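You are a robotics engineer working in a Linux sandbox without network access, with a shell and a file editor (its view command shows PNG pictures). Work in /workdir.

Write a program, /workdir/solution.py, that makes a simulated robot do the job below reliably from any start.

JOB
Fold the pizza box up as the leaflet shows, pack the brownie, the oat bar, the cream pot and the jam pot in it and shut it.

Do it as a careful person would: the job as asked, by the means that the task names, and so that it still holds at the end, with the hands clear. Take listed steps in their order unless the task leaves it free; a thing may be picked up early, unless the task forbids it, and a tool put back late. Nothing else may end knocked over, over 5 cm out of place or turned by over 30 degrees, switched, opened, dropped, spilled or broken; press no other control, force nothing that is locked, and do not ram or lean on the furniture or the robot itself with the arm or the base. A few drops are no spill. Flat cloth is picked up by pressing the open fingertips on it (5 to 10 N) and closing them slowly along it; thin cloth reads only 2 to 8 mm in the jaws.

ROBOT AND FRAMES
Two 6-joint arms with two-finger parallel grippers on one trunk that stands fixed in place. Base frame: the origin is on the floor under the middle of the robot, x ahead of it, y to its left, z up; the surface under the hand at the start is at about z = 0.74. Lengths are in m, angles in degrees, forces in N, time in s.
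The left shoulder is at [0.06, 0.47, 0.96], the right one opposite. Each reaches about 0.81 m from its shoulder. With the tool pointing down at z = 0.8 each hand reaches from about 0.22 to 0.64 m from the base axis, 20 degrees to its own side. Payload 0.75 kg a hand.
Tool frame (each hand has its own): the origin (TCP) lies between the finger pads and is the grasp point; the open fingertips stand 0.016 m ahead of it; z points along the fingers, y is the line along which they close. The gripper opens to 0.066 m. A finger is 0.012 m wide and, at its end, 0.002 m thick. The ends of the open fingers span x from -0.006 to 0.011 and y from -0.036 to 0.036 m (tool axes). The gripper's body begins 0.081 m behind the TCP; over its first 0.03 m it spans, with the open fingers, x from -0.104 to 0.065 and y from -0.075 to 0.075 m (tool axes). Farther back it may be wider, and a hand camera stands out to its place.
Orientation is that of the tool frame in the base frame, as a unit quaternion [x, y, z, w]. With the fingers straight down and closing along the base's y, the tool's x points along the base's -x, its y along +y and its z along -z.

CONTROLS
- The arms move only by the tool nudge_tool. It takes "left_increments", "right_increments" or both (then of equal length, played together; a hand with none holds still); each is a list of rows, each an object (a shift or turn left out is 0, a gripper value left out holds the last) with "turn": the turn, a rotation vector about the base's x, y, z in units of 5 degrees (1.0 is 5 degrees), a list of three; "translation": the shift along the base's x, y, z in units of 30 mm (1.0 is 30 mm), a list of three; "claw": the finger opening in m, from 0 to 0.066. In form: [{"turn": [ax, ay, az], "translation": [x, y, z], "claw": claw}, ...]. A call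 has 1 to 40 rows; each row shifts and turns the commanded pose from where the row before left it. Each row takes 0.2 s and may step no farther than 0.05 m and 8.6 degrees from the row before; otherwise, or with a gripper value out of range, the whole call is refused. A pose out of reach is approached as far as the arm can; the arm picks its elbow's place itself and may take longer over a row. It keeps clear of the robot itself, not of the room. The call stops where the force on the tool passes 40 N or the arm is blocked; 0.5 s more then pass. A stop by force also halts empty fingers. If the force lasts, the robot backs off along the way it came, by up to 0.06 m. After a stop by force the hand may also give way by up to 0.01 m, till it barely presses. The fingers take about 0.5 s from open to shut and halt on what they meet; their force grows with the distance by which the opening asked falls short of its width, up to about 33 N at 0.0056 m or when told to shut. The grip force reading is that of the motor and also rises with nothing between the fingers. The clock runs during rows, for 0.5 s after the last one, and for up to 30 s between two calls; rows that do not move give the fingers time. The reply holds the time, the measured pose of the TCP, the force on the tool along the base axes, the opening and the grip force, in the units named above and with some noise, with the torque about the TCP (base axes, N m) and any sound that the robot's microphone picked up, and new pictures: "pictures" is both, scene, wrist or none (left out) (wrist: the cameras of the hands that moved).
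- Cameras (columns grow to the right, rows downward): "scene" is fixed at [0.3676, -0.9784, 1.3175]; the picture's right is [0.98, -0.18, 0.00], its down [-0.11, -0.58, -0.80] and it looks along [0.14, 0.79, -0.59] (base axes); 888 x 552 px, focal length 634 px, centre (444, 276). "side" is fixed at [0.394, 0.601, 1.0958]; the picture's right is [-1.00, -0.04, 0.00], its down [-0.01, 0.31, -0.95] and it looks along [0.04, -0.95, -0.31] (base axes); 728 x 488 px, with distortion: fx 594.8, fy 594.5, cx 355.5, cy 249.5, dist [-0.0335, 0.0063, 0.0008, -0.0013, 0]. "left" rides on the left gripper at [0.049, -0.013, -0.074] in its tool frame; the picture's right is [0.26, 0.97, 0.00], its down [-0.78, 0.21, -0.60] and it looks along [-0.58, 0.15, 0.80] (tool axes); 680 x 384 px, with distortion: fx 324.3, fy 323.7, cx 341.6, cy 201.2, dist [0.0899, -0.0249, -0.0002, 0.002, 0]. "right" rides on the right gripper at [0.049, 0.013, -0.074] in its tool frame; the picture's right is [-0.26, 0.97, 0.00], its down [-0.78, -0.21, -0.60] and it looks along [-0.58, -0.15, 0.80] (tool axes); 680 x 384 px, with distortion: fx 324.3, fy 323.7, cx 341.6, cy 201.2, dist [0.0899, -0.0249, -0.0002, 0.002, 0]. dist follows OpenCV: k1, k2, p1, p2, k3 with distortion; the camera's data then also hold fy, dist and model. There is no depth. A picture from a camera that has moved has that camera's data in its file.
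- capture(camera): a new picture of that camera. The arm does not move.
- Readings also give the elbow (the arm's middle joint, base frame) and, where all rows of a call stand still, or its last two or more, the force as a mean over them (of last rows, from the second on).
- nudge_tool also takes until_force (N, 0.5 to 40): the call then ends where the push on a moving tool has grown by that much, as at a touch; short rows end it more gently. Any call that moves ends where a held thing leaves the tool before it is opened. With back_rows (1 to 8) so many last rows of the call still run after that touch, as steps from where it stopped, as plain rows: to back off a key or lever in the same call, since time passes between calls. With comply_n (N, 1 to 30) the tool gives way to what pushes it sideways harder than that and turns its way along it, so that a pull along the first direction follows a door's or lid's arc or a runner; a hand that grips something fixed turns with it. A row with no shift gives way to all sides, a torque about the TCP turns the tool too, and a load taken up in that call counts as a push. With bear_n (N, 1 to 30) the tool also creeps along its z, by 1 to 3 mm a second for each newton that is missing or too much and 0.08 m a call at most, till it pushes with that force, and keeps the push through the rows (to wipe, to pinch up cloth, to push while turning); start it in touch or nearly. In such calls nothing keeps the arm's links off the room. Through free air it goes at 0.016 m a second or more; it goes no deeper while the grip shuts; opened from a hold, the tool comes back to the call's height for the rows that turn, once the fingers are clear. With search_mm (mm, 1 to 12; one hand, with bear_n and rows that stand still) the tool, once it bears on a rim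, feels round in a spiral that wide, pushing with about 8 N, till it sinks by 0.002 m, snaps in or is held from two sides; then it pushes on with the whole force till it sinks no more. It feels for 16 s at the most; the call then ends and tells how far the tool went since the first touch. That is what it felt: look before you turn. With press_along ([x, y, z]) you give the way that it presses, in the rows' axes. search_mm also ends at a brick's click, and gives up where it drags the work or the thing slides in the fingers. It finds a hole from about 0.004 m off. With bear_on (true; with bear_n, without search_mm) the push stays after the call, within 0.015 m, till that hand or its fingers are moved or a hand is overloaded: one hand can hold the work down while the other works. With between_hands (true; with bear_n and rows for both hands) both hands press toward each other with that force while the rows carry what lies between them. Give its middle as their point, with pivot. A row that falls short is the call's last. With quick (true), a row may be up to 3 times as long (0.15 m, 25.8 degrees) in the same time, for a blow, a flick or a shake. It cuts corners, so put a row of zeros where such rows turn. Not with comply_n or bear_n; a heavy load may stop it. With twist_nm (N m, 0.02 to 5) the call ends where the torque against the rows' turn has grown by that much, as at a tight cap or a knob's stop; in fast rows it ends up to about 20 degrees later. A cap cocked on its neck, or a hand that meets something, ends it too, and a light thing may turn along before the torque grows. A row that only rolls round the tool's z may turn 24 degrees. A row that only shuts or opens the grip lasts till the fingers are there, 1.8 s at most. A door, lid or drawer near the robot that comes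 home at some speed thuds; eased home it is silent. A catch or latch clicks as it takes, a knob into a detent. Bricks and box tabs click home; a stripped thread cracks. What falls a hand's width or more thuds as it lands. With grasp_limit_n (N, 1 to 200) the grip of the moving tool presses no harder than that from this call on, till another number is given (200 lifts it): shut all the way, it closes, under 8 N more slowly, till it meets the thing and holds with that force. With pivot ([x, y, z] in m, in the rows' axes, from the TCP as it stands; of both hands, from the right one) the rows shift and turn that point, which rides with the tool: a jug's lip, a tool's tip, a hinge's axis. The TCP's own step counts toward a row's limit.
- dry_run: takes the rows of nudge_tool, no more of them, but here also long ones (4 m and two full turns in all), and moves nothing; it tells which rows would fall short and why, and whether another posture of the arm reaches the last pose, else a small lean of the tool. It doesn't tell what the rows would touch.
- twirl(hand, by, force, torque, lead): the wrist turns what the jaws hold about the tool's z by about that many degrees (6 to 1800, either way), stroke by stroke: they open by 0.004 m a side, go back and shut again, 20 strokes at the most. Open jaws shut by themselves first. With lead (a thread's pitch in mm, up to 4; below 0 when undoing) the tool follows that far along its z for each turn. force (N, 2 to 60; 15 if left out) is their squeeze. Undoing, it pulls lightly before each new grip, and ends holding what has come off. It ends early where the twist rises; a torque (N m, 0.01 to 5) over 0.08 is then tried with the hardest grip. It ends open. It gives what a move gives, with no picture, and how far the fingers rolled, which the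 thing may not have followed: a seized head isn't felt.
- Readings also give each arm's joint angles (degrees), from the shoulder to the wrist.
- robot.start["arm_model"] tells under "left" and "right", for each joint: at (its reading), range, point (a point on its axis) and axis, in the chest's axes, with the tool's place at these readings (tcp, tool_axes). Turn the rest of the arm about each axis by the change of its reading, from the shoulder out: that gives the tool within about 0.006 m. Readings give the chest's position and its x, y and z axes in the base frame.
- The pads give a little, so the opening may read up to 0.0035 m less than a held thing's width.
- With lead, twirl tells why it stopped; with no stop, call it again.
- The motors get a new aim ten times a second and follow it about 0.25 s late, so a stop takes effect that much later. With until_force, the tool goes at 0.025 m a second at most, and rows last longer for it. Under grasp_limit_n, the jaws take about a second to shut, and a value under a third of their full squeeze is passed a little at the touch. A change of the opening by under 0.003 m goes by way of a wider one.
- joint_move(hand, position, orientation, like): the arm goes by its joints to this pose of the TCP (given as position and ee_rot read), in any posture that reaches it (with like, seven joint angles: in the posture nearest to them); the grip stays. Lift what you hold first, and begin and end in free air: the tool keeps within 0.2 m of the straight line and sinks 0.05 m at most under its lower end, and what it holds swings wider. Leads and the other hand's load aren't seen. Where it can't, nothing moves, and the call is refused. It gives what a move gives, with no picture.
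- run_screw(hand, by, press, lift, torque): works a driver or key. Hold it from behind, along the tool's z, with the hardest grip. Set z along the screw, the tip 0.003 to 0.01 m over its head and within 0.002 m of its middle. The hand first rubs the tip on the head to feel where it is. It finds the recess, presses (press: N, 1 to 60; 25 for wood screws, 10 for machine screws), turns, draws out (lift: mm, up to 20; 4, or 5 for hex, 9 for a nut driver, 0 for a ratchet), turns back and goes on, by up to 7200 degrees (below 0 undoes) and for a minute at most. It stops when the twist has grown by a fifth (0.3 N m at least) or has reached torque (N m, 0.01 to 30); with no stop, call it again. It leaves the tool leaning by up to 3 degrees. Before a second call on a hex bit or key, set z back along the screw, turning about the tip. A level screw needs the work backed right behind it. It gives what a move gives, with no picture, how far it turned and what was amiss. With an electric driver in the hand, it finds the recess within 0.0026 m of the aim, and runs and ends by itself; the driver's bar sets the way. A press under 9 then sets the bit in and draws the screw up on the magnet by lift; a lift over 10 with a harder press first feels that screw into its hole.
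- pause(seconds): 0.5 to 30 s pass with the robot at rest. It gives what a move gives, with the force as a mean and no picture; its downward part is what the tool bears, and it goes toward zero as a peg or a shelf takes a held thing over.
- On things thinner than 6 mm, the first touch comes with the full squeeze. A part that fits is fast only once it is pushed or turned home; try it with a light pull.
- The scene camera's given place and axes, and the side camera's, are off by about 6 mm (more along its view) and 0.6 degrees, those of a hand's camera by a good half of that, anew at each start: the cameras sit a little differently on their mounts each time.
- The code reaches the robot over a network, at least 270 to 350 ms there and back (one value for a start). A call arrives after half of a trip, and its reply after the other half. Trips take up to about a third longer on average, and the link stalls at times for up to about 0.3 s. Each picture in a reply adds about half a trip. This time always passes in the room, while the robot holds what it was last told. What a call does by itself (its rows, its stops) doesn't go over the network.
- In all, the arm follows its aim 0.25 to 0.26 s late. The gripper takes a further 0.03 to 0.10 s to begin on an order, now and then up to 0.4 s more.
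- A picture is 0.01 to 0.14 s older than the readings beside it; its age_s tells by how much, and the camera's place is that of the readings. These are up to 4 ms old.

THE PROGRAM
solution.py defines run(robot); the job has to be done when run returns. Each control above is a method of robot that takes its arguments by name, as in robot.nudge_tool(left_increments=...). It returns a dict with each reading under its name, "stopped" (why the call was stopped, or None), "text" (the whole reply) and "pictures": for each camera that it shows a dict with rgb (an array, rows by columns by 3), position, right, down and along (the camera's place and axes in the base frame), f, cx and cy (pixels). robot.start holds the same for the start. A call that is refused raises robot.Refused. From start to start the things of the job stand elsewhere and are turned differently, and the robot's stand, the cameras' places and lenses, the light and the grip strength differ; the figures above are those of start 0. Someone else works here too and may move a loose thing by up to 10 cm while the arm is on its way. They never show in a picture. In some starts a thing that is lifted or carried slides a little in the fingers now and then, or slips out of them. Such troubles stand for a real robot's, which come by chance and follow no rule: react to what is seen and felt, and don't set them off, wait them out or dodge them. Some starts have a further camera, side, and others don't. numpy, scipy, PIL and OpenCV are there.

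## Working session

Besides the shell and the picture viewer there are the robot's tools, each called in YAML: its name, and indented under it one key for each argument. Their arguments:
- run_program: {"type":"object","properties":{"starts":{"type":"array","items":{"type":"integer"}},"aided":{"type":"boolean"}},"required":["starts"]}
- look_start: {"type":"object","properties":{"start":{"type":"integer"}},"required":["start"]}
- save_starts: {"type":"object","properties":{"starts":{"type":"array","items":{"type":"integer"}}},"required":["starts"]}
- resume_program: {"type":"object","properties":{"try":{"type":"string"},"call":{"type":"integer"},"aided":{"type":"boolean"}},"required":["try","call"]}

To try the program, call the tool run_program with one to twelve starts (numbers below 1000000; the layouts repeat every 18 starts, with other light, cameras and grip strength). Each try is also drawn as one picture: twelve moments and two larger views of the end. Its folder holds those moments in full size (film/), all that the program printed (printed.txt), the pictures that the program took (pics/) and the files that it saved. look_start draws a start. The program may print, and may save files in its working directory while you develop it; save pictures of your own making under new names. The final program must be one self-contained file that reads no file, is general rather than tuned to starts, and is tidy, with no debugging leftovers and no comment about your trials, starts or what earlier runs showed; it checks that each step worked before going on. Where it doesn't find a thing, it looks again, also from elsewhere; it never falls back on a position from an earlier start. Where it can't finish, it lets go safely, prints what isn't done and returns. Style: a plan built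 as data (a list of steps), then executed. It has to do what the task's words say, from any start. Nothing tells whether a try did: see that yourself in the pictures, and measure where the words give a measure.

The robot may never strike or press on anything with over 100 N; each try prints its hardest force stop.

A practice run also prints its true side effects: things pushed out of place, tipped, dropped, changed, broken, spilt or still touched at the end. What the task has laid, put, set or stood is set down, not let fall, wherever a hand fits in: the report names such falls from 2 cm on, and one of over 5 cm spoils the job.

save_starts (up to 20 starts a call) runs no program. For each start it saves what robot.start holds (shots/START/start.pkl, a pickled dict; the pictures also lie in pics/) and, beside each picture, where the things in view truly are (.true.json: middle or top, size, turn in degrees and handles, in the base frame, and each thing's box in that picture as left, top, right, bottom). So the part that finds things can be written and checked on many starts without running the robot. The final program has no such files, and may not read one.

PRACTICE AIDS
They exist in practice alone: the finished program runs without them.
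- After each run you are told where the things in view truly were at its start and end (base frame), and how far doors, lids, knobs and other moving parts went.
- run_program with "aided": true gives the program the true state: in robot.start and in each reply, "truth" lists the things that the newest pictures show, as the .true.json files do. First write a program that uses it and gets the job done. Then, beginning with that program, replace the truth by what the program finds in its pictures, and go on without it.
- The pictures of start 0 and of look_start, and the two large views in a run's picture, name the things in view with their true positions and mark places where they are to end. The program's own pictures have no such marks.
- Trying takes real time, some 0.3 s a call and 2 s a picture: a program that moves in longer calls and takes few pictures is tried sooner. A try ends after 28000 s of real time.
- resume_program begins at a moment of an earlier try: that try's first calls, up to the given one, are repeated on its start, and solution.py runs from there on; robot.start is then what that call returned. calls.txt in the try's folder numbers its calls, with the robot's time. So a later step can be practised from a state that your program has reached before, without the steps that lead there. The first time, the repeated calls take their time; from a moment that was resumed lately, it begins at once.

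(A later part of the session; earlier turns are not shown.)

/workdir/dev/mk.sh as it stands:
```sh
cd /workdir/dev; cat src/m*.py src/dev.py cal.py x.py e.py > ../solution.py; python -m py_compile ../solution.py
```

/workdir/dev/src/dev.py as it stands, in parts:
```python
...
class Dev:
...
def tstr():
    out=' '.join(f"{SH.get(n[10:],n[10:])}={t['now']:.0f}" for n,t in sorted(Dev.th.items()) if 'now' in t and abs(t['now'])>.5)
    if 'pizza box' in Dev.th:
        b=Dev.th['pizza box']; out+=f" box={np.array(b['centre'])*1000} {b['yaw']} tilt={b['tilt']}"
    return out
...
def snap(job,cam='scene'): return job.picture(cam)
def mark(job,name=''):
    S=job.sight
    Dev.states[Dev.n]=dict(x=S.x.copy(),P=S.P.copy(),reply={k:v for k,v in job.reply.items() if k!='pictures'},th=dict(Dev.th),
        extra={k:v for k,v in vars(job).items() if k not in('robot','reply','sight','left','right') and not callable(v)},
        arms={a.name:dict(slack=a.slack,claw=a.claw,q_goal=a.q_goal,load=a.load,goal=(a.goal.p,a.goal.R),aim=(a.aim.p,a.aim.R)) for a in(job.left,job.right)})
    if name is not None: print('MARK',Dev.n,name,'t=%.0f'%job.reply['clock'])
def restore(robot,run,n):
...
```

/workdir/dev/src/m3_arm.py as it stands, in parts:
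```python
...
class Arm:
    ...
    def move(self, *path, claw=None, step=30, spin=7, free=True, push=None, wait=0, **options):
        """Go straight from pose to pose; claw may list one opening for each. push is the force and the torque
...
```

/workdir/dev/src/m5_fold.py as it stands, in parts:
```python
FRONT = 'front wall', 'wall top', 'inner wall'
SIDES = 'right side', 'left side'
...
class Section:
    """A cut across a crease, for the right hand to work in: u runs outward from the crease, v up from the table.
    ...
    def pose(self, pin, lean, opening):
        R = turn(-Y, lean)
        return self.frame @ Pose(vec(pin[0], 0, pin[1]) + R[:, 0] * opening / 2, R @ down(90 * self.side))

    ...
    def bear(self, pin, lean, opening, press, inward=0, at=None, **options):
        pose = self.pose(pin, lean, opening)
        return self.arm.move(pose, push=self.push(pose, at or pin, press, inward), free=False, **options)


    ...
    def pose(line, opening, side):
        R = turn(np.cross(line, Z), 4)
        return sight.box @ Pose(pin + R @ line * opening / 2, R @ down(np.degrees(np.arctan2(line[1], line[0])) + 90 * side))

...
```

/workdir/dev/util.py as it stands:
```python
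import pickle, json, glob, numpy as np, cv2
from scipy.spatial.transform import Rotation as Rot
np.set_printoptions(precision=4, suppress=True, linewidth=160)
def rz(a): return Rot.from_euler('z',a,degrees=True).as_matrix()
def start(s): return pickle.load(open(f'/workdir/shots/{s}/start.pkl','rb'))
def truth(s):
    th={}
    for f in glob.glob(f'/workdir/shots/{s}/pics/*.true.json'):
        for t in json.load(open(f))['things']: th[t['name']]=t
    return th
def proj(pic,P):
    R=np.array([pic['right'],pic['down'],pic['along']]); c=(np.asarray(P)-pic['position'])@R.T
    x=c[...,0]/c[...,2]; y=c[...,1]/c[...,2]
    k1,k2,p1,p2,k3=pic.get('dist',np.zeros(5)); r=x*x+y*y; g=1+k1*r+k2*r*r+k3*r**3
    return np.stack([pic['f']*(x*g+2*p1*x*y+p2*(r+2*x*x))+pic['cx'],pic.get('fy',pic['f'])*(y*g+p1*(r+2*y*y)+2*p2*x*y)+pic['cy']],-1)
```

```bash
cd /workdir/dev; cat src/m5_fold.py x.py e.py src/dev.py cal.py
```

```text
FRONT = 'front wall', 'wall top', 'inner wall'
SIDES = 'right side', 'left side'
# For each flap: its length from the crease, where along the crease the hand takes it, and how far the hand may lean.
FLAPS = {'right side': (43.3, 0, 42), 'left side': (43.3, 0, 42), 'inner wall': (40.7, 0, 42), 'front wall': (51.6, 0, 42),
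         'right lid wing': (35.8, 236, 39), 'left lid wing': (35.8, -236, 39), 'lid flap': (33.4, 0, 39)}


def wrench(force, lever, torque=0):
    return np.r_[force, np.cross(lever, force) + torque]


def in_steps(openings):
    """These openings, ending at the last one, with no change of under 3 mm."""
    steps = [openings[-1]]
    for opening in openings[-2::-1]:
        steps.append(opening if opening - steps[-1] > 3.2 else steps[-1])
    return steps[::-1]


class Section:
    """A cut across a crease, for the right hand to work in: u runs outward from the crease, v up from the table.
    The inner fingertip is the pin that holds the card down; the hand's lean is toward it."""

    def __init__(self, job, name):
        self.job, self.arm, self.name = job, job.right, name
        self.length, self.along, self.most = FLAPS[name]
        self.side = min((1, -1), key=self.strain)

    def strain(self, side):
        self.side = side
        return max(abs(q[5]) + 100 * miss for q, miss in (self.arm.solve(self.pose((-10, 4), lean, 50)) for lean in (0, self.most)))

    @property
    def frame(self):
        panel = PANELS[self.name]
        R = np.array([panel.out, np.cross(Z, panel.out), Z]).T
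        return self.job.sight.box @ Pose(panel.crease * [1, 1, 0] + self.along * R[:, 1], R)

    def pose(self, pin, lean, opening):
        R = turn(-Y, lean)
        return self.frame @ Pose(vec(pin[0], 0, pin[1]) + R[:, 0] * opening / 2, R @ down(90 * self.side))

    def astride(self, angle, radius):
        """The pose with the fingers either side of the flap, reaching to that radius."""
        R = turn(-Y, angle - 90)
        return self.frame @ Pose(2.5 * Z + R[:, 2] * radius, R @ down(90 * self.side))

    def push(self, pose, at, press, inward=0, moment=0):
        frame = self.frame
        return wrench(frame.R @ vec(-inward, 0, -press), frame([at[0], 0, at[1]]) - pose.p, -moment * frame.R[:, 1])

    def tips(self):
        """Where the inner and the outer fingertip are."""
        now = self.frame.inv() @ self.arm.pose
        half = now.R[:, 1] * np.sign(now.R[0, 1]) * self.arm.width / 2
        return (now.p - half)[::2], (now.p + half)[::2]

    def outer_face(self, angle, radius):
        c, s = np.cos(np.radians(angle)), np.sin(np.radians(angle))
        return np.multiply.outer(radius, [c, s]) + CARD / 2 * vec(s, 1 - c)

    def opening(self, angle, inside, lean):
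        """The opening at which the outer finger touches the flap."""
        c, s = np.cos(np.radians(lean)), np.sin(np.radians(lean))
        points = self.outer_face(angle, np.linspace(0, self.length, 60)) - [-inside, CARD]
        depth = points @ [-s, c]
        return (points @ [c, s] - 0.087 * depth)[depth >= min(0, depth.max())].max()

    def descend(self, pose):
        self.arm.move(pose + 62 * Z, pose + 13 * Z, step=15)
        self.arm.settle(pose + 6 * Z, tries=2)
        self.arm.move(pose + 0.5 * Z, step=4, free=False)

    def bear(self, pin, lean, opening, press, inward=0, at=None, **options):
        pose = self.pose(pin, lean, opening)
        return self.arm.move(pose, push=self.push(pose, at or pin, press, inward), free=False, **options)


def prise(cut, inside):
    """Get the outer fingertip below the edge of a flap that lies flat: lift the edge a little by friction, let go,
    and use the gap that the crease leaves. Returns the pin's place and the lean with both fingertips down."""
    arm, pin = cut.arm, (-inside, CARD)
    cut.descend(cut.pose((-inside, 5), -4.3, OPEN))
    cut.bear((-inside, 5), -4.3, OPEN, 16, at=(OPEN - inside, 0), wait=2)
    table = cut.tips()[1][1]
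    cut.bear(pin, -0.7, OPEN, 22, wait=1)
    card = cut.tips()[0][1]
    pin, opening = (-inside, card), inside + cut.length - 2.5
    level = -np.degrees((card - table) / opening)
    cut.bear(pin, level, OPEN, 24, wait=2)
    cut.bear(pin, level, opening, 24, claw=opening - 14, wait=5, grasp_limit_n=8)
    opening = arm.width
    wide = min(OPEN, opening + 4)
    cut.bear(pin, level + 3.2 * cut.length / opening, opening, 24)
    cut.bear(pin, level + 3.2 * cut.length / opening, wide, 24, claw=wide, wait=2)
    cut.bear(pin, level, wide, 24, wait=1)
    return pin, level, opening


def bite(cut, inside, start, end):
    """Fold a flap from one angle to another with one hand: the pin holds the card, the outer finger takes
    the flap's edge, and the hand leans and shuts so as to follow it."""
    job, arm = cut.job, cut.arm
    most = min(cut.most, np.degrees(np.arcsin(min(1, 23 / inside))))
    press, inward = (24, 5) if start < 45 else (21, 3)
    if start < 3.5 and cut.name != 'front wall':
        pin, level, opening = prise(cut, inside)
    else:
        pin, level, opening = (-inside, 3.4), -2 if start < 12 else -0.5, cut.opening(start, inside, 0) - 1
        cut.descend(cut.pose(pin, level, OPEN))
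        cut.bear(pin, level, OPEN, press, wait=2)
    if start < 25:
        cut.bear(pin, level, opening, press, inward, claw=opening - 13, wait=3, grasp_limit_n=11)
        if start < 12 and cut.name != 'front wall':
            inside = arm.width + 2 - cut.length
    angles = np.linspace(start, end, int((end - start) / 5) + 2)[1:]
    leans = np.minimum(most, level + 0.96 * cut.length / (cut.length + min(inside, 18)) * (angles - start))
    openings = np.array([cut.opening(angle, inside, lean) - 1 for angle, lean in zip(angles, leans)])
    short = np.maximum(np.interp(leans, [8, 25], [7, 0.5 if start >= 12 else 7]), np.interp(angles, [90, 115], [0, 2.5]))
    claws = np.array(in_steps([arm.claw, *(openings - short)])[1:])
    for part, grip in ((leans <= 10, 10), ((leans > 10) & (leans <= 24), 7), ((leans > 24) & (leans < most), 4), (leans >= most, 7)):
        if part.any():
            path, lean = [cut.pose(pin, *stage) for stage in zip(leans[part], openings[part])], leans[part][-1]
            reply = arm.move(*path, claw=claws[part], push=cut.push(path[-1], pin, press, inward, 100 + 3 * lean), free=False, grasp_limit_n=grip, wait=2 * part[-1])
            if reply['stopped']:
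                break
    else:
        job.call('pause', seconds=8 if end > 100 else 2)
    wide = min(OPEN, max(arm.width + 12, cut.opening(0.62 * (end - 13.5), inside, lean) + 8))
    openings = np.linspace(arm.width, wide, max(2, int((wide - arm.width) / 5)) + 1)[1:]
    path = [arm.goal] * 3 + [cut.pose(pin, lean, opening) for opening in openings]
    arm.move(*path, claw=[arm.claw] * 3 + [*openings], push=cut.push(arm.goal, pin, 13), free=False, grasp_limit_n=5)
    arm.move(arm.goal, arm.goal + 3 * Z, arm.goal + 45 * turn(-cut.frame.R[:, 1], lean / 2) @ Z, cut.pose((-25, 85), 0, OPEN), claw=[wide] * 3 + [OPEN], grasp_limit_n=200)


def fold(job, name, least, most):
    """Fold a flap, over to most at the farthest, till it stays at least so far up by itself."""
    for _ in range(8):
        if job.sight.angles[name] >= least:
            return
        keep_station(job)
        cut = Section(job, name)
        job.hover(lambda: cut.pose((-25, 85), 0, OPEN))
        start = max(0, job.sight.angles[name])
        u, v = cut.outer_face(start, cut.length)
        inside = 4.5 if name in FRONT and start < 12 else min(22 if start < 12 else 46, 60.5 - u + 0.087 * v)
        rolled = start + 42 * (1 + min(inside, 18) / cut.length) + 4
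        bite(cut, inside, start, min(most, rolled if rolled < 80 else 130 if inside < 30 else 180))
        ranges = {name: (-2, 110)}
        if 'side' in name:
            ranges.update({ear: (-34, 4) for ear in NAMES if PANELS[ear].parent == name})
        if name == 'front wall':
            ranges.update({side: (68, 94) for side in SIDES})
        job.look(ranges, 10)
    raise Trouble(f'the {name} does not stay up')


def swing_ear(job, name, start, end):
    """Turn an ear about its upright crease: the pin stands where the ear is to go, and the outer finger brings it there."""
    sight, arm = job.sight, job.right
    inward, back = -X * (1 if 'right' in name else -1), Y * (1 if 'front' in name else -1)
    hinge = -86.5 * inward - 88 * back
    top = hinge - 40 * np.cos(np.radians(sight.angles[PANELS[name].parent])) * inward

    def way(angle):
        return np.sin(np.radians(angle)) * inward - np.cos(np.radians(angle)) * back

    pin = hinge + 36 * way(end + 10) + 4 * Z
    grips = []
    for angle in np.linspace(start, end, 15):
        face = way(angle - 90)
        touch = top + (hinge - top) * max(0, (angle - 70) / 67) + (30 + 6 * max(0, angle) / end) * way(angle) + 1.5 * face + 4 * Z
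        touch = touch + face * 12 * abs(np.cross(unit(touch - pin), face)[2]) * min(1, (end - angle) / 30)
        span = np.linalg.norm(touch - pin)
        grips.append((unit(touch - pin), np.clip(span - 3.5 * min(1, span / 20), 3, OPEN)))
    ways, claws = [grip[0] for grip in grips], np.array(in_steps([grip[1] for grip in grips]))
    first = unit(ways[0] + 0.25 * (claws[0] > 50) * way(start - 90))

    def pose(line, opening, side):
        R = turn(np.cross(line, Z), 4)
        return sight.box @ Pose(pin + R @ line * opening / 2, R @ down(np.degrees(np.arctan2(line[1], line[0])) + 90 * side))

    def press(at):
        return wrench(-12 * Z, sight.box(pin) - at.p)

    side = min((1, -1), key=lambda s: max(abs(q[5]) + 100 * miss for q, miss in (arm.solve(pose(ways[i], claws[i], s)) for i in (0, 7, 14))))
    job.hover(lambda: pose(first, OPEN, side) + 75 * Z)
    landing = pose(first, OPEN, side)
    arm.move(landing + 60 * Z, landing + 13 * Z, step=15)
    arm.settle(landing + 6 * Z, tries=2)
    arm.move(landing + 0.5 * Z, step=4, free=False)
    arm.move(landing, wait=2, push=press(landing), free=False)
    path = [pose(line, opening, side) for line, opening in zip(ways, claws)]
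    arm.move(*path, claw=claws, push=press(path[-1]), free=False, wait=1, spin=5)
    job.call('pause', seconds=6 if end > 100 else 1)
    arm.move(*path[13:4:-1], claw=claws[13:4:-1], push=press(path[5]), free=False, wait=1)
    arm.move(arm.goal + 3 * Z, push=np.zeros(6), free=False)
    arm.move(arm.goal + 65 * Z, arm.goal + 75 * Z, claw=[arm.claw, OPEN], step=15)


def fold_ear(job, name, least, most):
    """Turn an ear in, over to most at the farthest, till it stays at least so far in by itself."""
    wall = PANELS[name].parent
    for _ in range(5):
        start = job.sight.angles[name]
        if start >= least:
            return
        keep_station(job)
        end = 78 if start < 12 else most
        swing_ear(job, name, min(start, -22) if start < 12 else start - 6, end)
        job.look({wall: job.sight.angles[wall] + vec(-14, 6), name: (start - 6, 0.62 * end + 10)})
    raise Trouble(f'the {name} does not stay in')


def set_station(job, x, y, yaw):
    """Choose where the box is to lie for the next creases to be in good reach; x counts from the table's edge."""
    job.station = vec(max(job.edge + x, 400), y, yaw)


def keep_station(job):
    """Slide the box by its right side to its station, if it has strayed."""
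    sight, arm = job.sight, job.right
    if job.station is None:
        return
    target = Pose([*job.station[:2], sight.box.p[2]], turn(Z, job.station[2]))
    for _ in range(4):
        if np.linalg.norm(target.p[:2] - sight.box.p[:2]) < 28 and abs(wrap(sight['box'][3] - job.station[2])) < 8:
            return
        cut = Section(job, 'right side')
        job.hover(lambda: cut.astride(90, 95))
        hold = cut.astride(sight.angles['right side'], 25)
        arm.move(hold + 40 * Z, hold, claw=30, step=10)
        arm.settle(hold)
        arm.move(arm.goal, claw=0, wait=3, free=False)
        arm.move(target @ sight.box.inv() @ hold, step=8, spin=3, free=False, wait=2)
        arm.move(arm.goal, claw=30, wait=3, free=False)
        sight.x[sight.index['box'][[0, 1, 3]]] = job.station
        arm.move(arm.goal + 40 * Z, cut.astride(90, 95), claw=[30, OPEN])
        job.look({'right side': sight.angles['right side'] + vec(-8, 8)}, 12)
    raise Trouble('the box does not slide along')


def straighten(job, name):
    """Set a side wall upright again after its ears have pushed it out."""
    sight, arm = job.sight, job.right
    if sight.angles[name] >= 85:
        return
    cut = Section(job, name)
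    job.hover(lambda: cut.astride(90, 95))
    hold = cut.astride(sight.angles[name], 25)
    arm.move(hold + 40 * Z, hold, claw=30, step=10)
    arm.move(arm.goal, claw=0, wait=3, free=False)
    arm.move(cut.astride(96, 24), spin=3, free=False, wait=3)
    arm.move(cut.astride(89, 25), cut.astride(89, 25), claw=[0, 30], spin=3, wait=3, free=False)
    arm.move(arm.goal + 40 * Z, cut.astride(90, 95), claw=[30, OPEN])
    job.look({name: (74, 96)})
def hook_point(a,h,r):
    d=lambda t: vec(np.cos(np.radians(t)),np.sin(np.radians(t)))
    return vec(0,1.5)+50.1*d(a)+r*d(a+h)+1.5*d(a+h-90)
def roll_in(job,r=24,W=37):
    S=job.sight; arm=job.right; cut=Section(job,'front wall'); a,h=S.angles['front wall'],S.angles['inner wall']
    p0=hook_point(a,h,r); job.hover(lambda: cut.pose(p0+[0,35],0,W))
    arm.move(cut.pose(p0+[0,35],0,W),cut.pose(p0+[1,6],0,W),step=12,claw=W); arm.settle(cut.pose(p0+[1,3],0,W))
    Dev.loud=3; Dev.show=FRONT+('right front ear','left front ear')+SIDES
    for A,H in[(a+2,h+14),(a+12,h+22),(78,112),(87,120),(92,128)]:
        print('want',hook_point(A,H,r)); arm.move(cut.pose(hook_point(A,H,r),0,W),step=4,wait=1)
    mark(job,'swept')
    for tip,w in[((-20,36),30),((-19,34),23),((-17,30),18),((-14,26),14.5),((-11,22),11)]:
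        arm.move(cut.pose(tip,0,w),claw=w-1,step=3,wait=1)
    arm.move(cut.pose((-8.5,19),0,10),claw=0,wait=4); mark(job,'squeezed')
    arm.move(arm.goal,claw=30,wait=3); Dev.loud=0
    arm.move(arm.goal+80*Z,step=12); snap(job); snap(job,'right'); print(tstr())
def main(robot):
    job=restore(robot,'057_start0',366)
    steps(job,[(roll_in,)])


import pickle, time, os, traceback
np.set_printoptions(precision=1, suppress=True, linewidth=220)
SH={'right side':'RS','left side':'LS','right front ear':'RFE','left front ear':'LFE','right back ear':'RBE','left back ear':'LBE','front wall':'FW','wall top':'WT','inner wall':'IW','back wall':'BW','right lid wing':'RW','left lid wing':'LW','lid flap':'LF'}
class Dev:
    log=[]; n=0; states={}; th={}; new={}; job=None; tag=''; loud=False; cut=None; show=(); split=0
def _call(self, control, **kw):
    rep=Dev.call0(self,control,**kw); Dev.n+=1; Dev.job=self
    keep={k:v for k,v in rep.items() if k!='pictures'}
    if rep.get('pictures'): keep['pictures']={c:{**d,'rgb':cv2.imencode('.jpg',np.asarray(d['rgb']),[1,96,cv2.IMWRITE_JPEG_SAMPLING_FACTOR,cv2.IMWRITE_JPEG_SAMPLING_FACTOR_444])[1]} for c,d in rep['pictures'].items()}
    Dev.log.append((Dev.tag,keep,(control,kw,(self.sight.x.copy(),self.sight.P.copy()) if rep.get('pictures') else None),Dev.n))
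    Dev.new={t['name']:t for t in rep.get('truth',[])} if rep.get('pictures') else {}; Dev.th.update(Dev.new)
    return rep
Dev.call0=Cell.call; Cell.call=_call
def truth(name): return Dev.th.get('pizza box '+name,{}).get('now',np.nan)
def _send(self,rows,free,**kw):
    loud=Dev.loud==3 or (Dev.loud and not free and (Dev.loud==2 or 'grasp_limit_n' in kw))
    if loud and Dev.split and len(rows)>Dev.split:
        for i in range(0,len(rows),Dev.split):
            rep=_send(self,rows[i:i+Dev.split],free,**kw)
            if rep['stopped']: break
        return rep
    if loud: kw.setdefault('pictures','wrist')
    goal=self.goal; rep=Dev.send0(self,rows,free,**kw)
    extra=' | '.join(l for l in rep['text'].split('\n') if not l.startswith(('left','right','clock','chest','stopped','stops so','picture','truth')) and l.strip())[:150]
    if loud or rep["stopped"] or 'sound' in rep['text']:
        if Dev.cut and self.name=='right':
            a,b=Dev.cut.tips(); where=f"in{a} out{b} F={(self.reading('wrist_force')@Dev.cut.frame.R).round()} slid={self.job.sight.box.inv()(np.array(Dev.th['pizza box']['centre'])*1000)@PANELS[Dev.cut.name].out:.0f} q4={self.q[3]:.0f},{self.q[4]:.0f}"
        else:
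            B=self.job.sight.box; now=self.pose; where=f"p={B.inv()(now.p)} d={(now.p-goal.p)@B.R} dr={rotvec(now.R@goal.R.T)@B.R} F={(self.reading('wrist_force')@B.R).round()}"
        print(Dev.n,Dev.tag,self.name[0],where,f"w={self.width:.1f} g={self.reading('finger_force'):.0f}",(rep['stopped'] or '')[:80],extra,(' '.join(f'{SH.get(n,n)}={truth(n)}' for n in Dev.show) if Dev.show else tstr()) if rep.get('pictures') else '')
    return rep
Dev.send0=Arm.send; Arm.send=_send
def _sec(self,job,name):
    Dev.sec0(self,job,name); Dev.cut=self
Dev.sec0=Section.__init__; Section.__init__=_sec
def _look(self,ranges=None,shift=6):
    t=time.process_time(); n=Dev.n; Dev.look0(self,ranges,shift); S=self.sight
    b=Dev.th.get('pizza box'); err=f"box={S['box'][[0,1,3]].round()}"+(f" e={S['box'][:2]-np.array(b['centre'][:2])*1000}" if b else '')
    bad=' '.join(f'{SH.get(k,k)}={S.angles[k]:.0f}/{truth(k):.0f}' for k in NAMES if k in (ranges or {}) or abs(S.angles[k]-truth(k))>4)
    if ranges or Dev.n>n+2 or bad: print('  see',Dev.n,Dev.tag,'RETRY'*(Dev.n>n+2),bad,err,'t=%.0f'%self.reply['clock'])
    mark(self,None)
Dev.look0=Job.look; Job.look=_look
def tstr():
    out=' '.join(f"{SH.get(n[10:],n[10:])}={t['now']:.0f}" for n,t in sorted(Dev.th.items()) if 'now' in t and abs(t['now'])>.5)
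    if 'pizza box' in Dev.th:
        b=Dev.th['pizza box']; out+=f" box={np.array(b['centre'])*1000} {b['yaw']} tilt={b['tilt']}"
    return out
def tag(t): Dev.tag=t
def snap(job,cam='scene'): return job.picture(cam)
def mark(job,name=''):
    S=job.sight
    Dev.states[Dev.n]=dict(x=S.x.copy(),P=S.P.copy(),reply={k:v for k,v in job.reply.items() if k!='pictures'},th=dict(Dev.th),
        extra={k:v for k,v in vars(job).items() if k not in('robot','reply','sight','left','right') and not callable(v)},
        arms={a.name:dict(slack=a.slack,claw=a.claw,q_goal=a.q_goal,load=a.load,goal=(a.goal.p,a.goal.R),aim=(a.aim.p,a.aim.R)) for a in(job.left,job.right)})
    if name is not None: print('MARK',Dev.n,name,'t=%.0f'%job.reply['clock'])
def restore(robot,run,n):
    import glob
    d=[f for f in sorted(glob.glob(f'/workdir/runs/{run}*/states.pkl'))][0]; Dev.states=pickle.load(open(d,'rb')); st=Dev.states[n]; Dev.states={k:v for k,v in Dev.states.items() if k<=n}
    class R:
        start={**st['reply'],**robot.start}
        def __getattr__(s,k): return getattr(robot,k)
    job=Job(R()); job.sight.x,job.sight.P=st['x'],st['P']; Dev.n=n; Dev.th=st['th']; vars(job).update(st['extra'])
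    for a in(job.left,job.right):
        v=dict(st['arms'][a.name]); v['goal']=Pose(*v['goal']); v['aim']=Pose(*v['aim']); vars(a).update(v)
    return job
def steps(job,plan):
    for f,*args in plan:
        tag(' '.join([f.__name__[:5]]+[SH.get(a,a) for a in args[:1] if isinstance(a,str)])); Dev.cut=None; f(job,*args); mark(job,Dev.tag)
def run(robot):
    try: main(robot)
    except Trouble as e: print('TROUBLE',Dev.n,Dev.tag,e)
    finally:
        print('END',tstr())
        Dev.log.append(('start',dict(robot.start),None,-1))
        pickle.dump(Dev.log,open('log.pkl','wb')); pickle.dump(Dev.states,open('states.pkl','wb'))
```

```bash
cd /workdir/dev; cat src/m2_sight.py; cat v.py; cat ../runs/058*/printed.txt | cut -c1-260
```

```text
class Picture:
    """A camera's picture, with the lens and the place that the robot reports for it."""

    def __init__(self, camera, data, joints=None):
        self.camera, self.rgb, self.joints = camera, np.asarray(data['rgb']), joints
        self.focal = vec(data['f'], data.get('fy', data['f']))
        self.centre = vec(data['cx'], data['cy'])
        self.dist = np.array(data.get('dist', np.zeros(5)), float)
        axes = Rotation.from_matrix(np.array([data['right'], data['down'], data['along']]).T).as_matrix()
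        self.reported = Pose(1000 * np.array(data['position']), axes)
        self.size = vec(*self.rgb.shape[1::-1])
        self.blue = cv2.GaussianBlur(self.rgb[:, :, 2].astype(np.float32), (0, 0), 0.7)
        self.bright = np.percentile(self.blue, 97)
        self.glow = cv2.dilate(np.max(self.rgb, 2), np.ones((7, 7)))
        self.clear = np.ones(self.blue.shape, np.uint8)
        self.gaps = None

    def project(self, points):
        """Pixels of points given in the camera's axes."""
        xy = np.clip(points[..., :2] / np.maximum(points[..., 2:], 1), -1.5, 1.5)
        k1, k2, p1, p2, k3 = self.dist
        r = (xy * xy).sum(-1, keepdims=True)
        skew = 2 * xy * (xy @ [p2, p1])[..., None] + r * [p2, p1]
        return (xy * (1 + r * (k1 + r * (k2 + r * k3))) + skew) * self.focal + self.centre

    def rays(self, pixels):
        xy = (pixels - self.centre) / self.focal
        for _ in range(5):
            rays = np.concatenate([xy, np.ones_like(xy[..., :1])], -1)
            xy = xy + (pixels - self.project(rays * 10)) / self.focal
        return unit(np.concatenate([xy, np.ones_like(xy[..., :1])], -1))

    def shows(self, pixels):
        inside = ((pixels > 5) & (pixels < self.size - 6)).all(-1)
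        u, v = np.moveaxis(np.clip(pixels, 0, self.size - 1).astype(int), -1, 0)
        return inside & (self.clear[v, u] > 0)

    def lit(self, pixels):
        """Whether there is anything bright near these pixels."""
        u, v = np.moveaxis(np.clip(pixels, 0, self.size - 1).astype(int), -1, 0)
        return self.glow[v, u] > 0.3 * self.bright

    def gap(self, pixels, normals, most):
        """How far each pixel is from a white-to-dark edge that faces the way of its normal, as a share of most."""
        if self.gaps is None:
            level = np.log(self.blue + 0.08 * self.bright)
            gx, gy = (cv2.Sobel(level, cv2.CV_32F, *d) / 8 for d in ((1, 0), (0, 1)))
            ridge = cv2.Canny((gx * 2000).astype(np.int16), (gy * 2000).astype(np.int16), 130, 200, L2gradient=True) > 0
            ridge &= (cv2.dilate(self.blue, np.ones((5, 5))) > 0.42 * self.bright) & (self.clear > 0)
            facing = np.degrees(np.arctan2(-gy, -gx))
            self.gaps = np.array([cv2.distanceTransform(np.uint8(~(ridge & (np.abs(wrap(facing - 22.5 * k)) < 28))), cv2.DIST_L2, 3) for k in range(16)])
        k = np.round(np.degrees(np.arctan2(normals[..., 1], normals[..., 0])) / 22.5).astype(int) % 16
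        u, v = np.moveaxis(np.clip(pixels + 0.5, 0, self.size - 1).astype(int), -1, 0)
        return np.where(self.shows(pixels), np.minimum(self.gaps[k, v, u] / most, 1), 0.7)

    def edges(self, pixels, normals, reach):
        """The offset along each normal to a white-to-dark edge; whether there is one; whether the spot is lit."""
        steps = np.arange(-reach - 2, reach + 2.1, 0.5)
        line = pixels[:, None] + steps[None, :, None] * normals[:, None]
        value = map_coordinates(self.blue, [line[..., 1], line[..., 0]], order=1, mode='nearest')
        before, after = value[:, :-8], value[:, 8:]
        slope = value[:, 3:-5] - value[:, 5:-3]
        good = (np.minimum(after, value[:, 6:-2]) < 0.72 * before) & (before > 0.35 * self.bright)
        k = (slope * good * (1 - 0.3 * np.abs(steps[4:-4]) / reach)).argmax(1)
        rows = np.arange(len(k))
        found = good[rows, k] & (k > 0) & (k < slope.shape[1] - 1)
        k = np.clip(k, 1, slope.shape[1] - 2)
        a, b, c = (slope[rows, k + i] for i in (-1, 0, 1))
        offset = steps[k + 4] + 0.5 * np.clip(0.5 * (a - c) / np.minimum(a - 2 * b + c, -1e-6), -1, 1)
        return offset, found, value.max(1) > 0.35 * self.bright


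def finger_edges():
    """Points on the outline of the open fingertips as a hand's camera sees them, in the fingertips' frame."""
    points, dark, along = [], [], []
    for s in (1, -1):
        high, low = vec(4.8, 32.7 * s, 0), vec(-4.8, 32.7 * s, 0)
        for a, b, inward in [(high, low, -Z), (low, low + vec(-4, s, -12), X), (high + vec(0.3, 1.2 * s, 0), high + vec(2.4, 7.5 * s, -12), -X)]:
            for share in np.linspace(0.2, 0.8, 6):
                points.append(a + share * (b - a))
                along.append(unit(b - a))
                dark.append(inward)
    return np.array(points), np.array(along), np.array(dark)


FINGER_POINT, FINGER_ALONG, FINGER_DARK = finger_edges()
FINGER_HULL = np.array([(6.8, 31, 2), (-6.5, 31, 2), (6.8, 36, 2), (18, 35, -62), (-28, 35, -62), (14, 74, -62), (-28, 74, -62)])


class Sight:
    """What the pictures tell, as one Kalman filter: the box's place and fold angles, and the errors of the
    arms' readings and of the cameras' mounts. Each picture's card edges are matched with a model of the blank."""

    def __init__(self, chains):
        self.chains, self.index, spread = chains, {}, []
        parts = [('box', [150, 150, 2, 30]), ('folds', [0.01] * len(NAMES)), ('scene', [8] * 3 + [0.7] * 3), ('shake', [0.3] * 3 + [0.08] * 3)]
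        for hand in chains:
            parts += [(hand, [3, 3, 5, 0.3, 0.3, 0.3]), (hand + ' foot', [4, 4, 4]),
                      (hand + ' joints', [0.8, 1, 1, 2, 2, 3.5]), (hand + ' sag', [0.001, 0.05, 0.05, 0.3, 0.3, 0.001])]
        for name, sigmas in parts:
            self.index[name] = np.arange(len(spread), len(spread) + len(sigmas))
            spread += sigmas
        self.x, self.P = np.zeros(len(spread)), np.diag(np.square(spread))
        self.x[self.index['box']] = 430, -220, 740, 180
        for hand in chains:
            self.x[self.index[hand + ' sag']] = 0, 0.08, 0, -0.25, -0.35, 0

    def __getitem__(self, name):
        return self.x[self.index[name]]

    def fold_index(self, name):
        return self.index['folds'][NAMES.index(name)]

    @property
    def box(self):
        return Pose(self['box'][:3], turn(Z, self['box'][3]))

    @property
    def angles(self):
        return dict(zip(NAMES, self['folds']))

    def bend(self, hand, q):
        """How far the true joint angles lie from their readings."""
        return self[hand + ' joints'] + self[hand + ' sag'] * self.chains[hand].weight(q)

    def hand(self, hand, q):
        """Where the fingertips truly are at these joint readings."""
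        return self.chains[hand].forward(q + self.bend(hand, q))[0] + self[hand + ' foot']

    def doubt(self, shift=0.0, spin=0.0, folds=None):
        """Allow for the box having moved, and for creases having changed by about so much: {panel: (angle, spread)}."""
        i = self.index['box']
        self.P[i, i] += np.square([shift, shift, 0, spin])
        for name, (angle, spread) in (folds or {}).items():
            i = self.fold_index(name)
            self.P[i, :] = self.P[:, i] = 0
            self.x[i], self.P[i, i] = angle, spread ** 2

    def mount(self, picture):
        """A hand camera's pose in the fingertips' frame."""
        given = self.chains[picture.camera].forward(picture.joints)[0].inv() @ picture.reported
        return given @ Pose(self[picture.camera][:3], turn(self[picture.camera][3:], 1))

    def eye(self, picture):
        if picture.joints is None:
            pose = picture.reported @ Pose(self['scene'][:3], turn(self['scene'][3:], 1))
        else:
            pose = self.hand(picture.camera, picture.joints) @ self.mount(picture)
        return pose @ Pose(self['shake'][:3], turn(self['shake'][3:], 1))

    def mask_fingers(self, picture):
        if picture.joints is not None:
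            for s in (1, -1):
                pixels = picture.project(self.mount(picture).inv()(FINGER_HULL * [1, s, 1]))
                cv2.fillConvexPoly(picture.clear, cv2.convexHull(pixels.astype(np.int32)), 0)

    def outline(self, picture, among=None):
        """The model's white-to-dark edges in a picture: their numbers, places in the box frame, pixels and normals."""
        poses, eye = folded(self.angles), self.box.inv() @ self.eye(picture)
        n = np.arange(len(EDGE_PANEL)) if among is None else np.flatnonzero(among[EDGE_PANEL])
        R, p = (np.array([getattr(poses[name], part) for name in NAMES])[EDGE_PANEL[n]] for part in 'Rp')
        points = np.einsum('nij,nj->ni', R, EDGE_POINT[n]) + p
        local = eye.inv()(points)
        pixels = picture.project(local)
        run = picture.project(eye.inv()(points + np.einsum('nij,nj->ni', R, EDGE_ALONG[n]))) - pixels
        keep = picture.shows(pixels) & (local[:, 2] > 20) & (np.linalg.norm(run, axis=1) > 0.25 * picture.focal[0] / local[:, 2])
        n, points, pixels, normals = n[keep], points[keep], pixels[keep], unit(run[keep])[:, ::-1] * [1, -1]
        probes = pixels[:, None] + vec(-1.7, -0.5, 0.5, 1.7)[:, None] * normals[:, None]
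        white, depth = (a.reshape(-1, 4) for a in cast(poses, eye.p, picture.rays(probes.reshape(-1, 2)) @ eye.R.T))
        own = np.abs(depth[:, 1:3].min(1) - np.linalg.norm(points - eye.p, axis=1)) < 5
        keep = own & (white[:, 0] == white[:, 1]) & (white[:, 1] != white[:, 2]) & (white[:, 2] == white[:, 3])
        return n[keep], points[keep], pixels[keep], (normals * np.where(white[:, :1], 1, -1))[keep]

    def slopes(self, picture, n, points):
        """How the pixels of these model points move with each entry of the state."""
        box, eye, poses = self.box, self.eye(picture), folded(self.angles)
        world, degree = box(points), np.radians(1)
        moves = np.zeros((len(points), len(self.x), 3))
        i = self.index['box']
        moves[:, i[:3]] = np.eye(3)
        moves[:, i[3]] = degree * np.cross(Z, world - box.p)
        for k, name in enumerate(NAMES[1:], 1):
            hinge = box @ poses[name]
            moves[:, self.fold_index(name)] = degree * OWNERS[EDGE_PANEL[n], k, None] * np.cross(hinge.R @ PANELS[name].axis, world - hinge(PANELS[name].crease))
        if picture.joints is not None:
            hand = picture.camera
            _, axes, joints = self.chains[hand].forward(picture.joints + self.bend(hand, picture.joints))
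            moves[:, self.index[hand + ' foot']] = -np.eye(3)
            moves[:, self.index[hand + ' joints']] = -degree * np.cross(axes, world[:, None] - joints)
            moves[:, self.index[hand + ' sag']] = moves[:, self.index[hand + ' joints']] * self.chains[hand].weight(picture.joints)[:, None]
        return self.lens_slopes(picture, eye.inv()(world), moves @ eye.R, (picture.camera, 'shake'))

    def lens_slopes(self, picture, local, moves, mounts):
        for name in mounts:
            moves[:, self.index[name][:3]] = -np.eye(3)
            moves[:, self.index[name][3:]] = -np.radians(1) * np.cross(np.eye(3), local[:, None])
        lens = np.stack([picture.project(local + 0.5 * d) - picture.project(local - 0.5 * d) for d in np.eye(3)], 1)
        return moves @ lens

    def correct(self, prior, slopes, offsets, weights):
        """One step of the iterated update; returns the covariance that goes with it."""
        info = np.linalg.inv(self.P) + slopes.T @ (weights[:, None] * slopes)
        self.x = prior + np.linalg.solve(info, slopes.T @ (weights * (offsets + slopes @ (self.x - prior))))
        return np.linalg.inv(info)

    def see_fingers(self, picture):
        """Place a hand's camera on its hand by where it shows the open fingertips."""
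        prior = self.x.copy()
        for reach in (20, 12, 6, 3, 2):
            back = self.mount(picture).inv()
            pixels = picture.project(back(FINGER_POINT))
            normals = unit(picture.project(back(FINGER_POINT + FINGER_ALONG)) - pixels)[:, ::-1] * [1, -1]
            normals *= np.sign(((picture.project(back(FINGER_POINT + FINGER_DARK)) - pixels) * normals).sum(1))[:, None]
            offsets, found, _ = picture.edges(pixels, normals, reach)
            slopes = self.lens_slopes(picture, back(FINGER_POINT), np.zeros((len(pixels), len(self.x), 3)), (picture.camera,))
            after = self.correct(prior, np.einsum('ndk,nk->nd', slopes, normals), offsets, 0.3 * found / (1 + (3 * offsets / reach) ** 2))
        if found.mean() < 0.75 or np.median(np.abs(offsets)) > 0.8:
            self.x = prior
            return False
        self.P = after
        return True

    def search(self, picture, prior, among):
        """Move the state to where the model's edges lie best on the picture's, within what is in doubt."""
        n, points, pixels, normals = self.outline(picture, among)
        if len(n) < 12:
            return
        some = np.linspace(0, len(n) - 1, min(len(n), 160)).astype(int)
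        pixels, normals, root = pixels[some], normals[some], np.linalg.cholesky(self.P)
        slopes = np.einsum('ndk,de->nke', self.slopes(picture, n[some], points[some]), root)
        _, strength, modes = np.linalg.svd(slopes.reshape(-1, len(root)), full_matrices=False)
        strength /= np.sqrt(len(some))
        modes = modes[strength > 1]
        if not len(modes):
            return
        slopes, random = slopes @ modes.T, np.random.default_rng(len(n))
        here = modes @ np.linalg.solve(root, self.x - prior)
        best = np.zeros((1, len(modes)))
        for spread in np.geomspace(1.3 * strength[0], 1, 7):
            trials = best[random.integers(len(best), size=900)] + random.normal(size=(900, len(modes))) * np.minimum(1, spread / strength[:len(modes)])
            trials = np.vstack([best, trials])
            cost = picture.gap(pixels + np.einsum('nke,te->tnk', slopes, trials), normals, 3 + 0.6 * spread).mean(1)
            best = trials[np.argsort(cost + 0.004 * ((trials + here) ** 2).sum(1))[:20]]
        self.x = self.x + root @ modes.T @ best[0]

    def update(self, picture, among=None, least=0.55):
        """Take in a picture. False, with nothing changed, if the model does not fit it."""
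        i = self.index['shake']
        self.P[i, :] = self.P[:, i] = 0
        self.x[i], self.P[i, i] = 0, np.square([0.3] * 3 + [0.08] * 3)
        prior, self.shown = self.x.copy(), 0
        self.mask_fingers(picture)
        self.search(picture, prior, among)
        for reach in (8, 5, 3, 2.5, 2.5):
            n, points, pixels, normals = self.outline(picture, among)
            if len(n) < 12:
                self.x = prior
                return False
            offsets, found, lit = picture.edges(pixels, normals, reach)
            slopes = np.einsum('ndk,nk->nd', self.slopes(picture, n, points), normals)
            after = self.correct(prior, slopes, offsets, 0.2 * found / (1 + (3 * offsets / reach) ** 2))
        near = found & (np.abs(offsets) < 1.5)
        self.shown = lit.sum()
        self.match = near.sum() / max(lit.sum(), 1), near.sum()
        if near.sum() < max(12, least * self.shown):
            self.x = prior
            return False
        self.P = after
        return True

    def find_box(self, picture, span, spin, among=None):
        """Look for the box, folded as it is, anywhere within span and spin of where it was thought to be."""
        _, points, pixels, normals = self.outline(picture, among)
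        some = np.linspace(0, len(points) - 1, 100).astype(int)
        back, origin, places = self.eye(picture).inv(), self['box'], []
        shifts = np.mgrid[-span:span + 1:10, -span:span + 1:10, 0:1].reshape(3, -1).T + origin[:3]
        for change in np.arange(-spin, spin + 1, 3):
            trial = picture.project(back(shifts[:, None] + points[some] @ turn(Z, origin[3] + change).T))
            cost = picture.gap(trial, normals[some] @ turn(Z, change)[:2, :2], 12).mean(1)
            places.append((cost.min(), *shifts[cost.argmin()], origin[3] + change))
        x, P, i = self.x, self.P, self.index['box'][[0, 1, 3]]
        for _, *place in sorted(places)[:4]:
            self.x, self.P = x.copy(), P.copy()
            self.x[self.index['box']] = place
            self.P[i, :] = self.P[:, i] = 0
            self.P[i, i] = np.square([12, 12, 3])
            if self.update(picture, among):
                return True
        self.x, self.P = x, P
        return False

    def scan(self, pictures, name, low, high, among):
        """Try a crease at all angles in a range; keep the one that the pictures bear out best."""
        i, angles, scores = self.fold_index(name), np.arange(low, high + 1, 2.0), []
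        for self.x[i] in angles:
            score = 0
            for picture in pictures:
                n, _, pixels, normals = self.outline(picture, among)
                near = picture.joints is not None
                lit = picture.lit(pixels)
                score += (1 if near else 0.5) * (lit * (0.6 - picture.gap(pixels, normals, 7 if near else 3))).sum()
            scores.append(score)
        self.doubt(folds={name: (angles[np.argmax(scores)], 2.5)})
        self.scores = angles, np.array(scores)
        return max(scores)

    @staticmethod
    def moved(ranges):
        """For each panel, which of these creases move it."""
        return OWNERS[:, [name in ranges for name in NAMES]]

    def observe(self, pictures, ranges, shift):
        """Take in pictures after the box may have slid by about shift, and creases may have moved within ranges.
        False if one of them shows enough of the box's place and does not fit."""
        names, moved = [name for name in NAMES if name in ranges], self.moved(ranges)
        self.doubt(shift, shift / 4, {name: (np.clip(self.angles[name], *ranges[name]), 0.01) for name in names})
        found = [(self.update(picture, ~moved.any(1)), self.shown > 60) for picture in pictures]
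        if not any(fits for fits, _ in found) or found[0] == (False, True):
            return False
        for k, name in enumerate(names):
            self.scan(pictures, name, *ranges[name], moved[:, k] & ~moved[:, k + 1:].any(1))
        return not names or any([self.update(picture) for picture in pictures])


# usage: v.py run cols width  n:cam[:x0,y0,x1,y1] ...
import sys,glob
from util import *
r=sys.argv[1].split('_'); run=sorted(glob.glob(f'/workdir/runs/{int(r[0]):03d}_*'+(f'start{r[1]}' if r[1:] else '')))[0]; cols,w=int(sys.argv[2]),int(sys.argv[3])
log=pickle.load(open(run+'/log.pkl','rb')); ims=[]
ent={e[3] if len(e)>3 else i+1:e for i,e in enumerate(log)}
for a in sys.argv[4:]:
    t=a.split(':'); cam={'r':'right','l':'left','s':'scene','d':'side'}[t[1]]
    ns=[int(t[0])] if '-' not in t[0] else range(int(t[0].split('-')[0]),int(t[0].split('-')[1])+1)
    for n in ns:
        if n not in ent or cam not in ent[n][1].get('pictures',{}): continue
        im=ent[n][1]['pictures'][cam]['rgb']; im=(im if im.ndim==3 else cv2.imdecode(im,1))[:,:,::-1]
        if len(t)>2: c=list(map(int,t[2].split(','))); im=im[c[1]:c[3],c[0]:c[2]]
        im=(255*(im/255.)**.8).astype(np.uint8)
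        im=cv2.resize(im,(w,int(im.shape[0]*w/im.shape[1])),interpolation=cv2.INTER_AREA if w<im.shape[1] else cv2.INTER_CUBIC)
        cv2.putText(im,f'{n} {ent[n][0]}',(4,16),0,.55,(0,0,255),2); ims.append(im)
h=max(i.shape[0] for i in ims); ims=[np.pad(i,((0,h-i.shape[0]),(0,0),(0,0))) for i in ims]
while len(ims)%cols: ims.append(np.zeros_like(ims[0]))
cv2.imwrite('/workdir/dev/a.png',np.vstack([np.hstack(ims[r:r+cols]) for r in range(0,len(ims),cols)]))
want [ 7.7 54.9]
369 roll_ r in[ 8.1 55. ] out[45.1 55. ] F=[ 2. -2.  3.] slid=1 q4=-1,59 w=37.0 g=0   FW=53.1 WT=2.2 IW=99.4 RFE=79.9 LFE=78.1 RS=80.0 LS=77.5
want [-2.7 52.2]
370 roll_ r in[-1.3 53. ] out[35.7 53.1] F=[ 8. -6.  2.] slid=-0 q4=-1,57 w=37.0 g=0   FW=61.8 WT=3.0 IW=103.4 RFE=82.6 LFE=89.6 RS=80.0 LS=77.6
want [-13.5  47.8]
371 roll_ r in[-13.2  50.8] out[23.8 50.9] F=[ 6. -4.  3.] slid=-0 q4=-1,56 w=37.0 g=0   FW=75.2 WT=3.1 IW=103.5 RFE=94.1 LFE=107.4 RS=80.9 LS=80.9
want [-19.4  42. ]
372 roll_ r in[-20.1  41.3] out[16.9 41.1] F=[ 2. -1.  6.] slid=-0 q4=-2,54 w=37.0 g=0   FW=83.2 WT=5.2 IW=116.3 RFE=88.6 LFE=89.1 RS=85.7 LS=89.6
want [-21.1  37.3]
373 roll_ r in[-22.1  37.3] out[14.9 37.3] F=[ 1. -1.  6.] slid=-0 q4=-2,53 w=37.0 g=0   FW=85.0 WT=5.3 IW=121.5 RFE=89.0 LFE=89.2 RS=86.8 LS=89.5
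MARK 373 swept t=724
374 roll_ r in[-20.9  33.4] out[ 8.3 33.4] F=[ 3. -4.  4.] slid=3 q4=-2,52 w=29.2 g=1   FW=85.6 WT=5.6 IW=124.7 RFE=89.1 LFE=89.3 RS=87.7 LS=89.5
375 roll_ r in[-17.1  33.3] out[ 3.6 33.3] F=[ 4. -3. -0.] slid=2 q4=-2,52 w=20.7 g=2   FW=88.8 WT=5.7 IW=132.5 RFE=89.5 LFE=89.5 RS=88.0 LS=89.5
376 roll_ r in[-16.   32.4] out[ 0.6 32.5] F=[-1.  3.  6.] slid=-0 q4=-1,52 w=16.6 g=7   FW=90.5 WT=8.2 IW=137.5 RFE=89.9 LFE=89.9 RS=88.3 LS=89.2
377 roll_ r in[-14.1  30.9] out[ 1.1 30.9] F=[-5.  5. 14.] slid=-0 q4=-2,52 w=15.2 g=9   FW=90.6 WT=14.4 IW=136.8 RFE=89.9 LFE=90.0 RS=88.8 LS=89.2
378 roll_ r in[-9.8 29.7] out[ 3.5 29.8] F=[-9.  9. 22.] slid=2 q4=-2,51 w=13.3 g=17   FW=90.6 WT=25.4 IW=133.6 RFE=89.9 LFE=89.9 RS=89.2 LS=89.6
379 roll_ r in[-5.7 27.2] out[ 4.7 27.3] F=[-11.   8.  27.] slid=3 q4=-2,50 w=10.4 g=33   FW=90.7 WT=41.7 IW=128.5 RFE=90.0 LFE=90.0 RS=89.6 LS=90.0
MARK 379 squeezed t=736
380 roll_ r in[-19.3   6.4] out[11.8  6.2] F=[-3.  3.  4.] slid=8 q4=-2,50 w=31.1 g=4   FW=82.8 WT=19.4 IW=114.2 RFE=89.1 LFE=89.1 RS=89.6 LS=89.7
BW=-2 FW=82 IW=112 LBE=78 LFE=89 LS=90 RBE=74 RFE=89 RS=90 WT=20 box=[ 411. -282.  813.] 173.0 tilt=1
MARK 383 roll_ t=740
END BW=-2 FW=82 IW=112 LBE=78 LFE=89 LS=90 RBE=74 RFE=89 RS=90 WT=20 box=[ 411. -282.  813.] 173.0 tilt=1
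```

```bash
cd /workdir/dev; cat > e.py <<'EOF'
def main(robot):
    job=restore(robot,'058_start0',373); arm=job.right; cut=Section(job,'front wall')
    Dev.loud=3; Dev.show=FRONT+('right front ear',)+SIDES
    arm.move(cut.pose((-23,35),0,27),claw=27,step=3,wait=1)
    for tip,w,f in[((-21.5,29),23,6),((-17.5,24),19,8),((-13.5,19),15,10),((-10,14),11.5,12)]:
        cut.bear(tip,0,w,f,claw=w-1,step=3,wait=1)
    cut.bear((-8.5,14),0,10,12,claw=0,wait=4); mark(job,'squeezed')
    cut.bear((-8.5,12),0,10,24,wait=4)
    cut.bear((-8.5,12),8,10,24,wait=4)
    cut.bear((-8.5,12),16,10,24,wait=4)
    cut.bear((-8.5,14),0,10,4,wait=4)
    cut.bear((-18.5,14),0,30,0,claw=30,wait=4)
    Dev.loud=0; snap(job); snap(job,'right'); print(tstr())
EOF
sh mk.sh; grep -n "373" ../runs/058*/calls.txt | head -3; ls ../runs | tail -3
```

```text
185:185 373.7 s nudge_tool
373:373 724.4 s nudge_tool
056_start0
057_start0
058_start0
```

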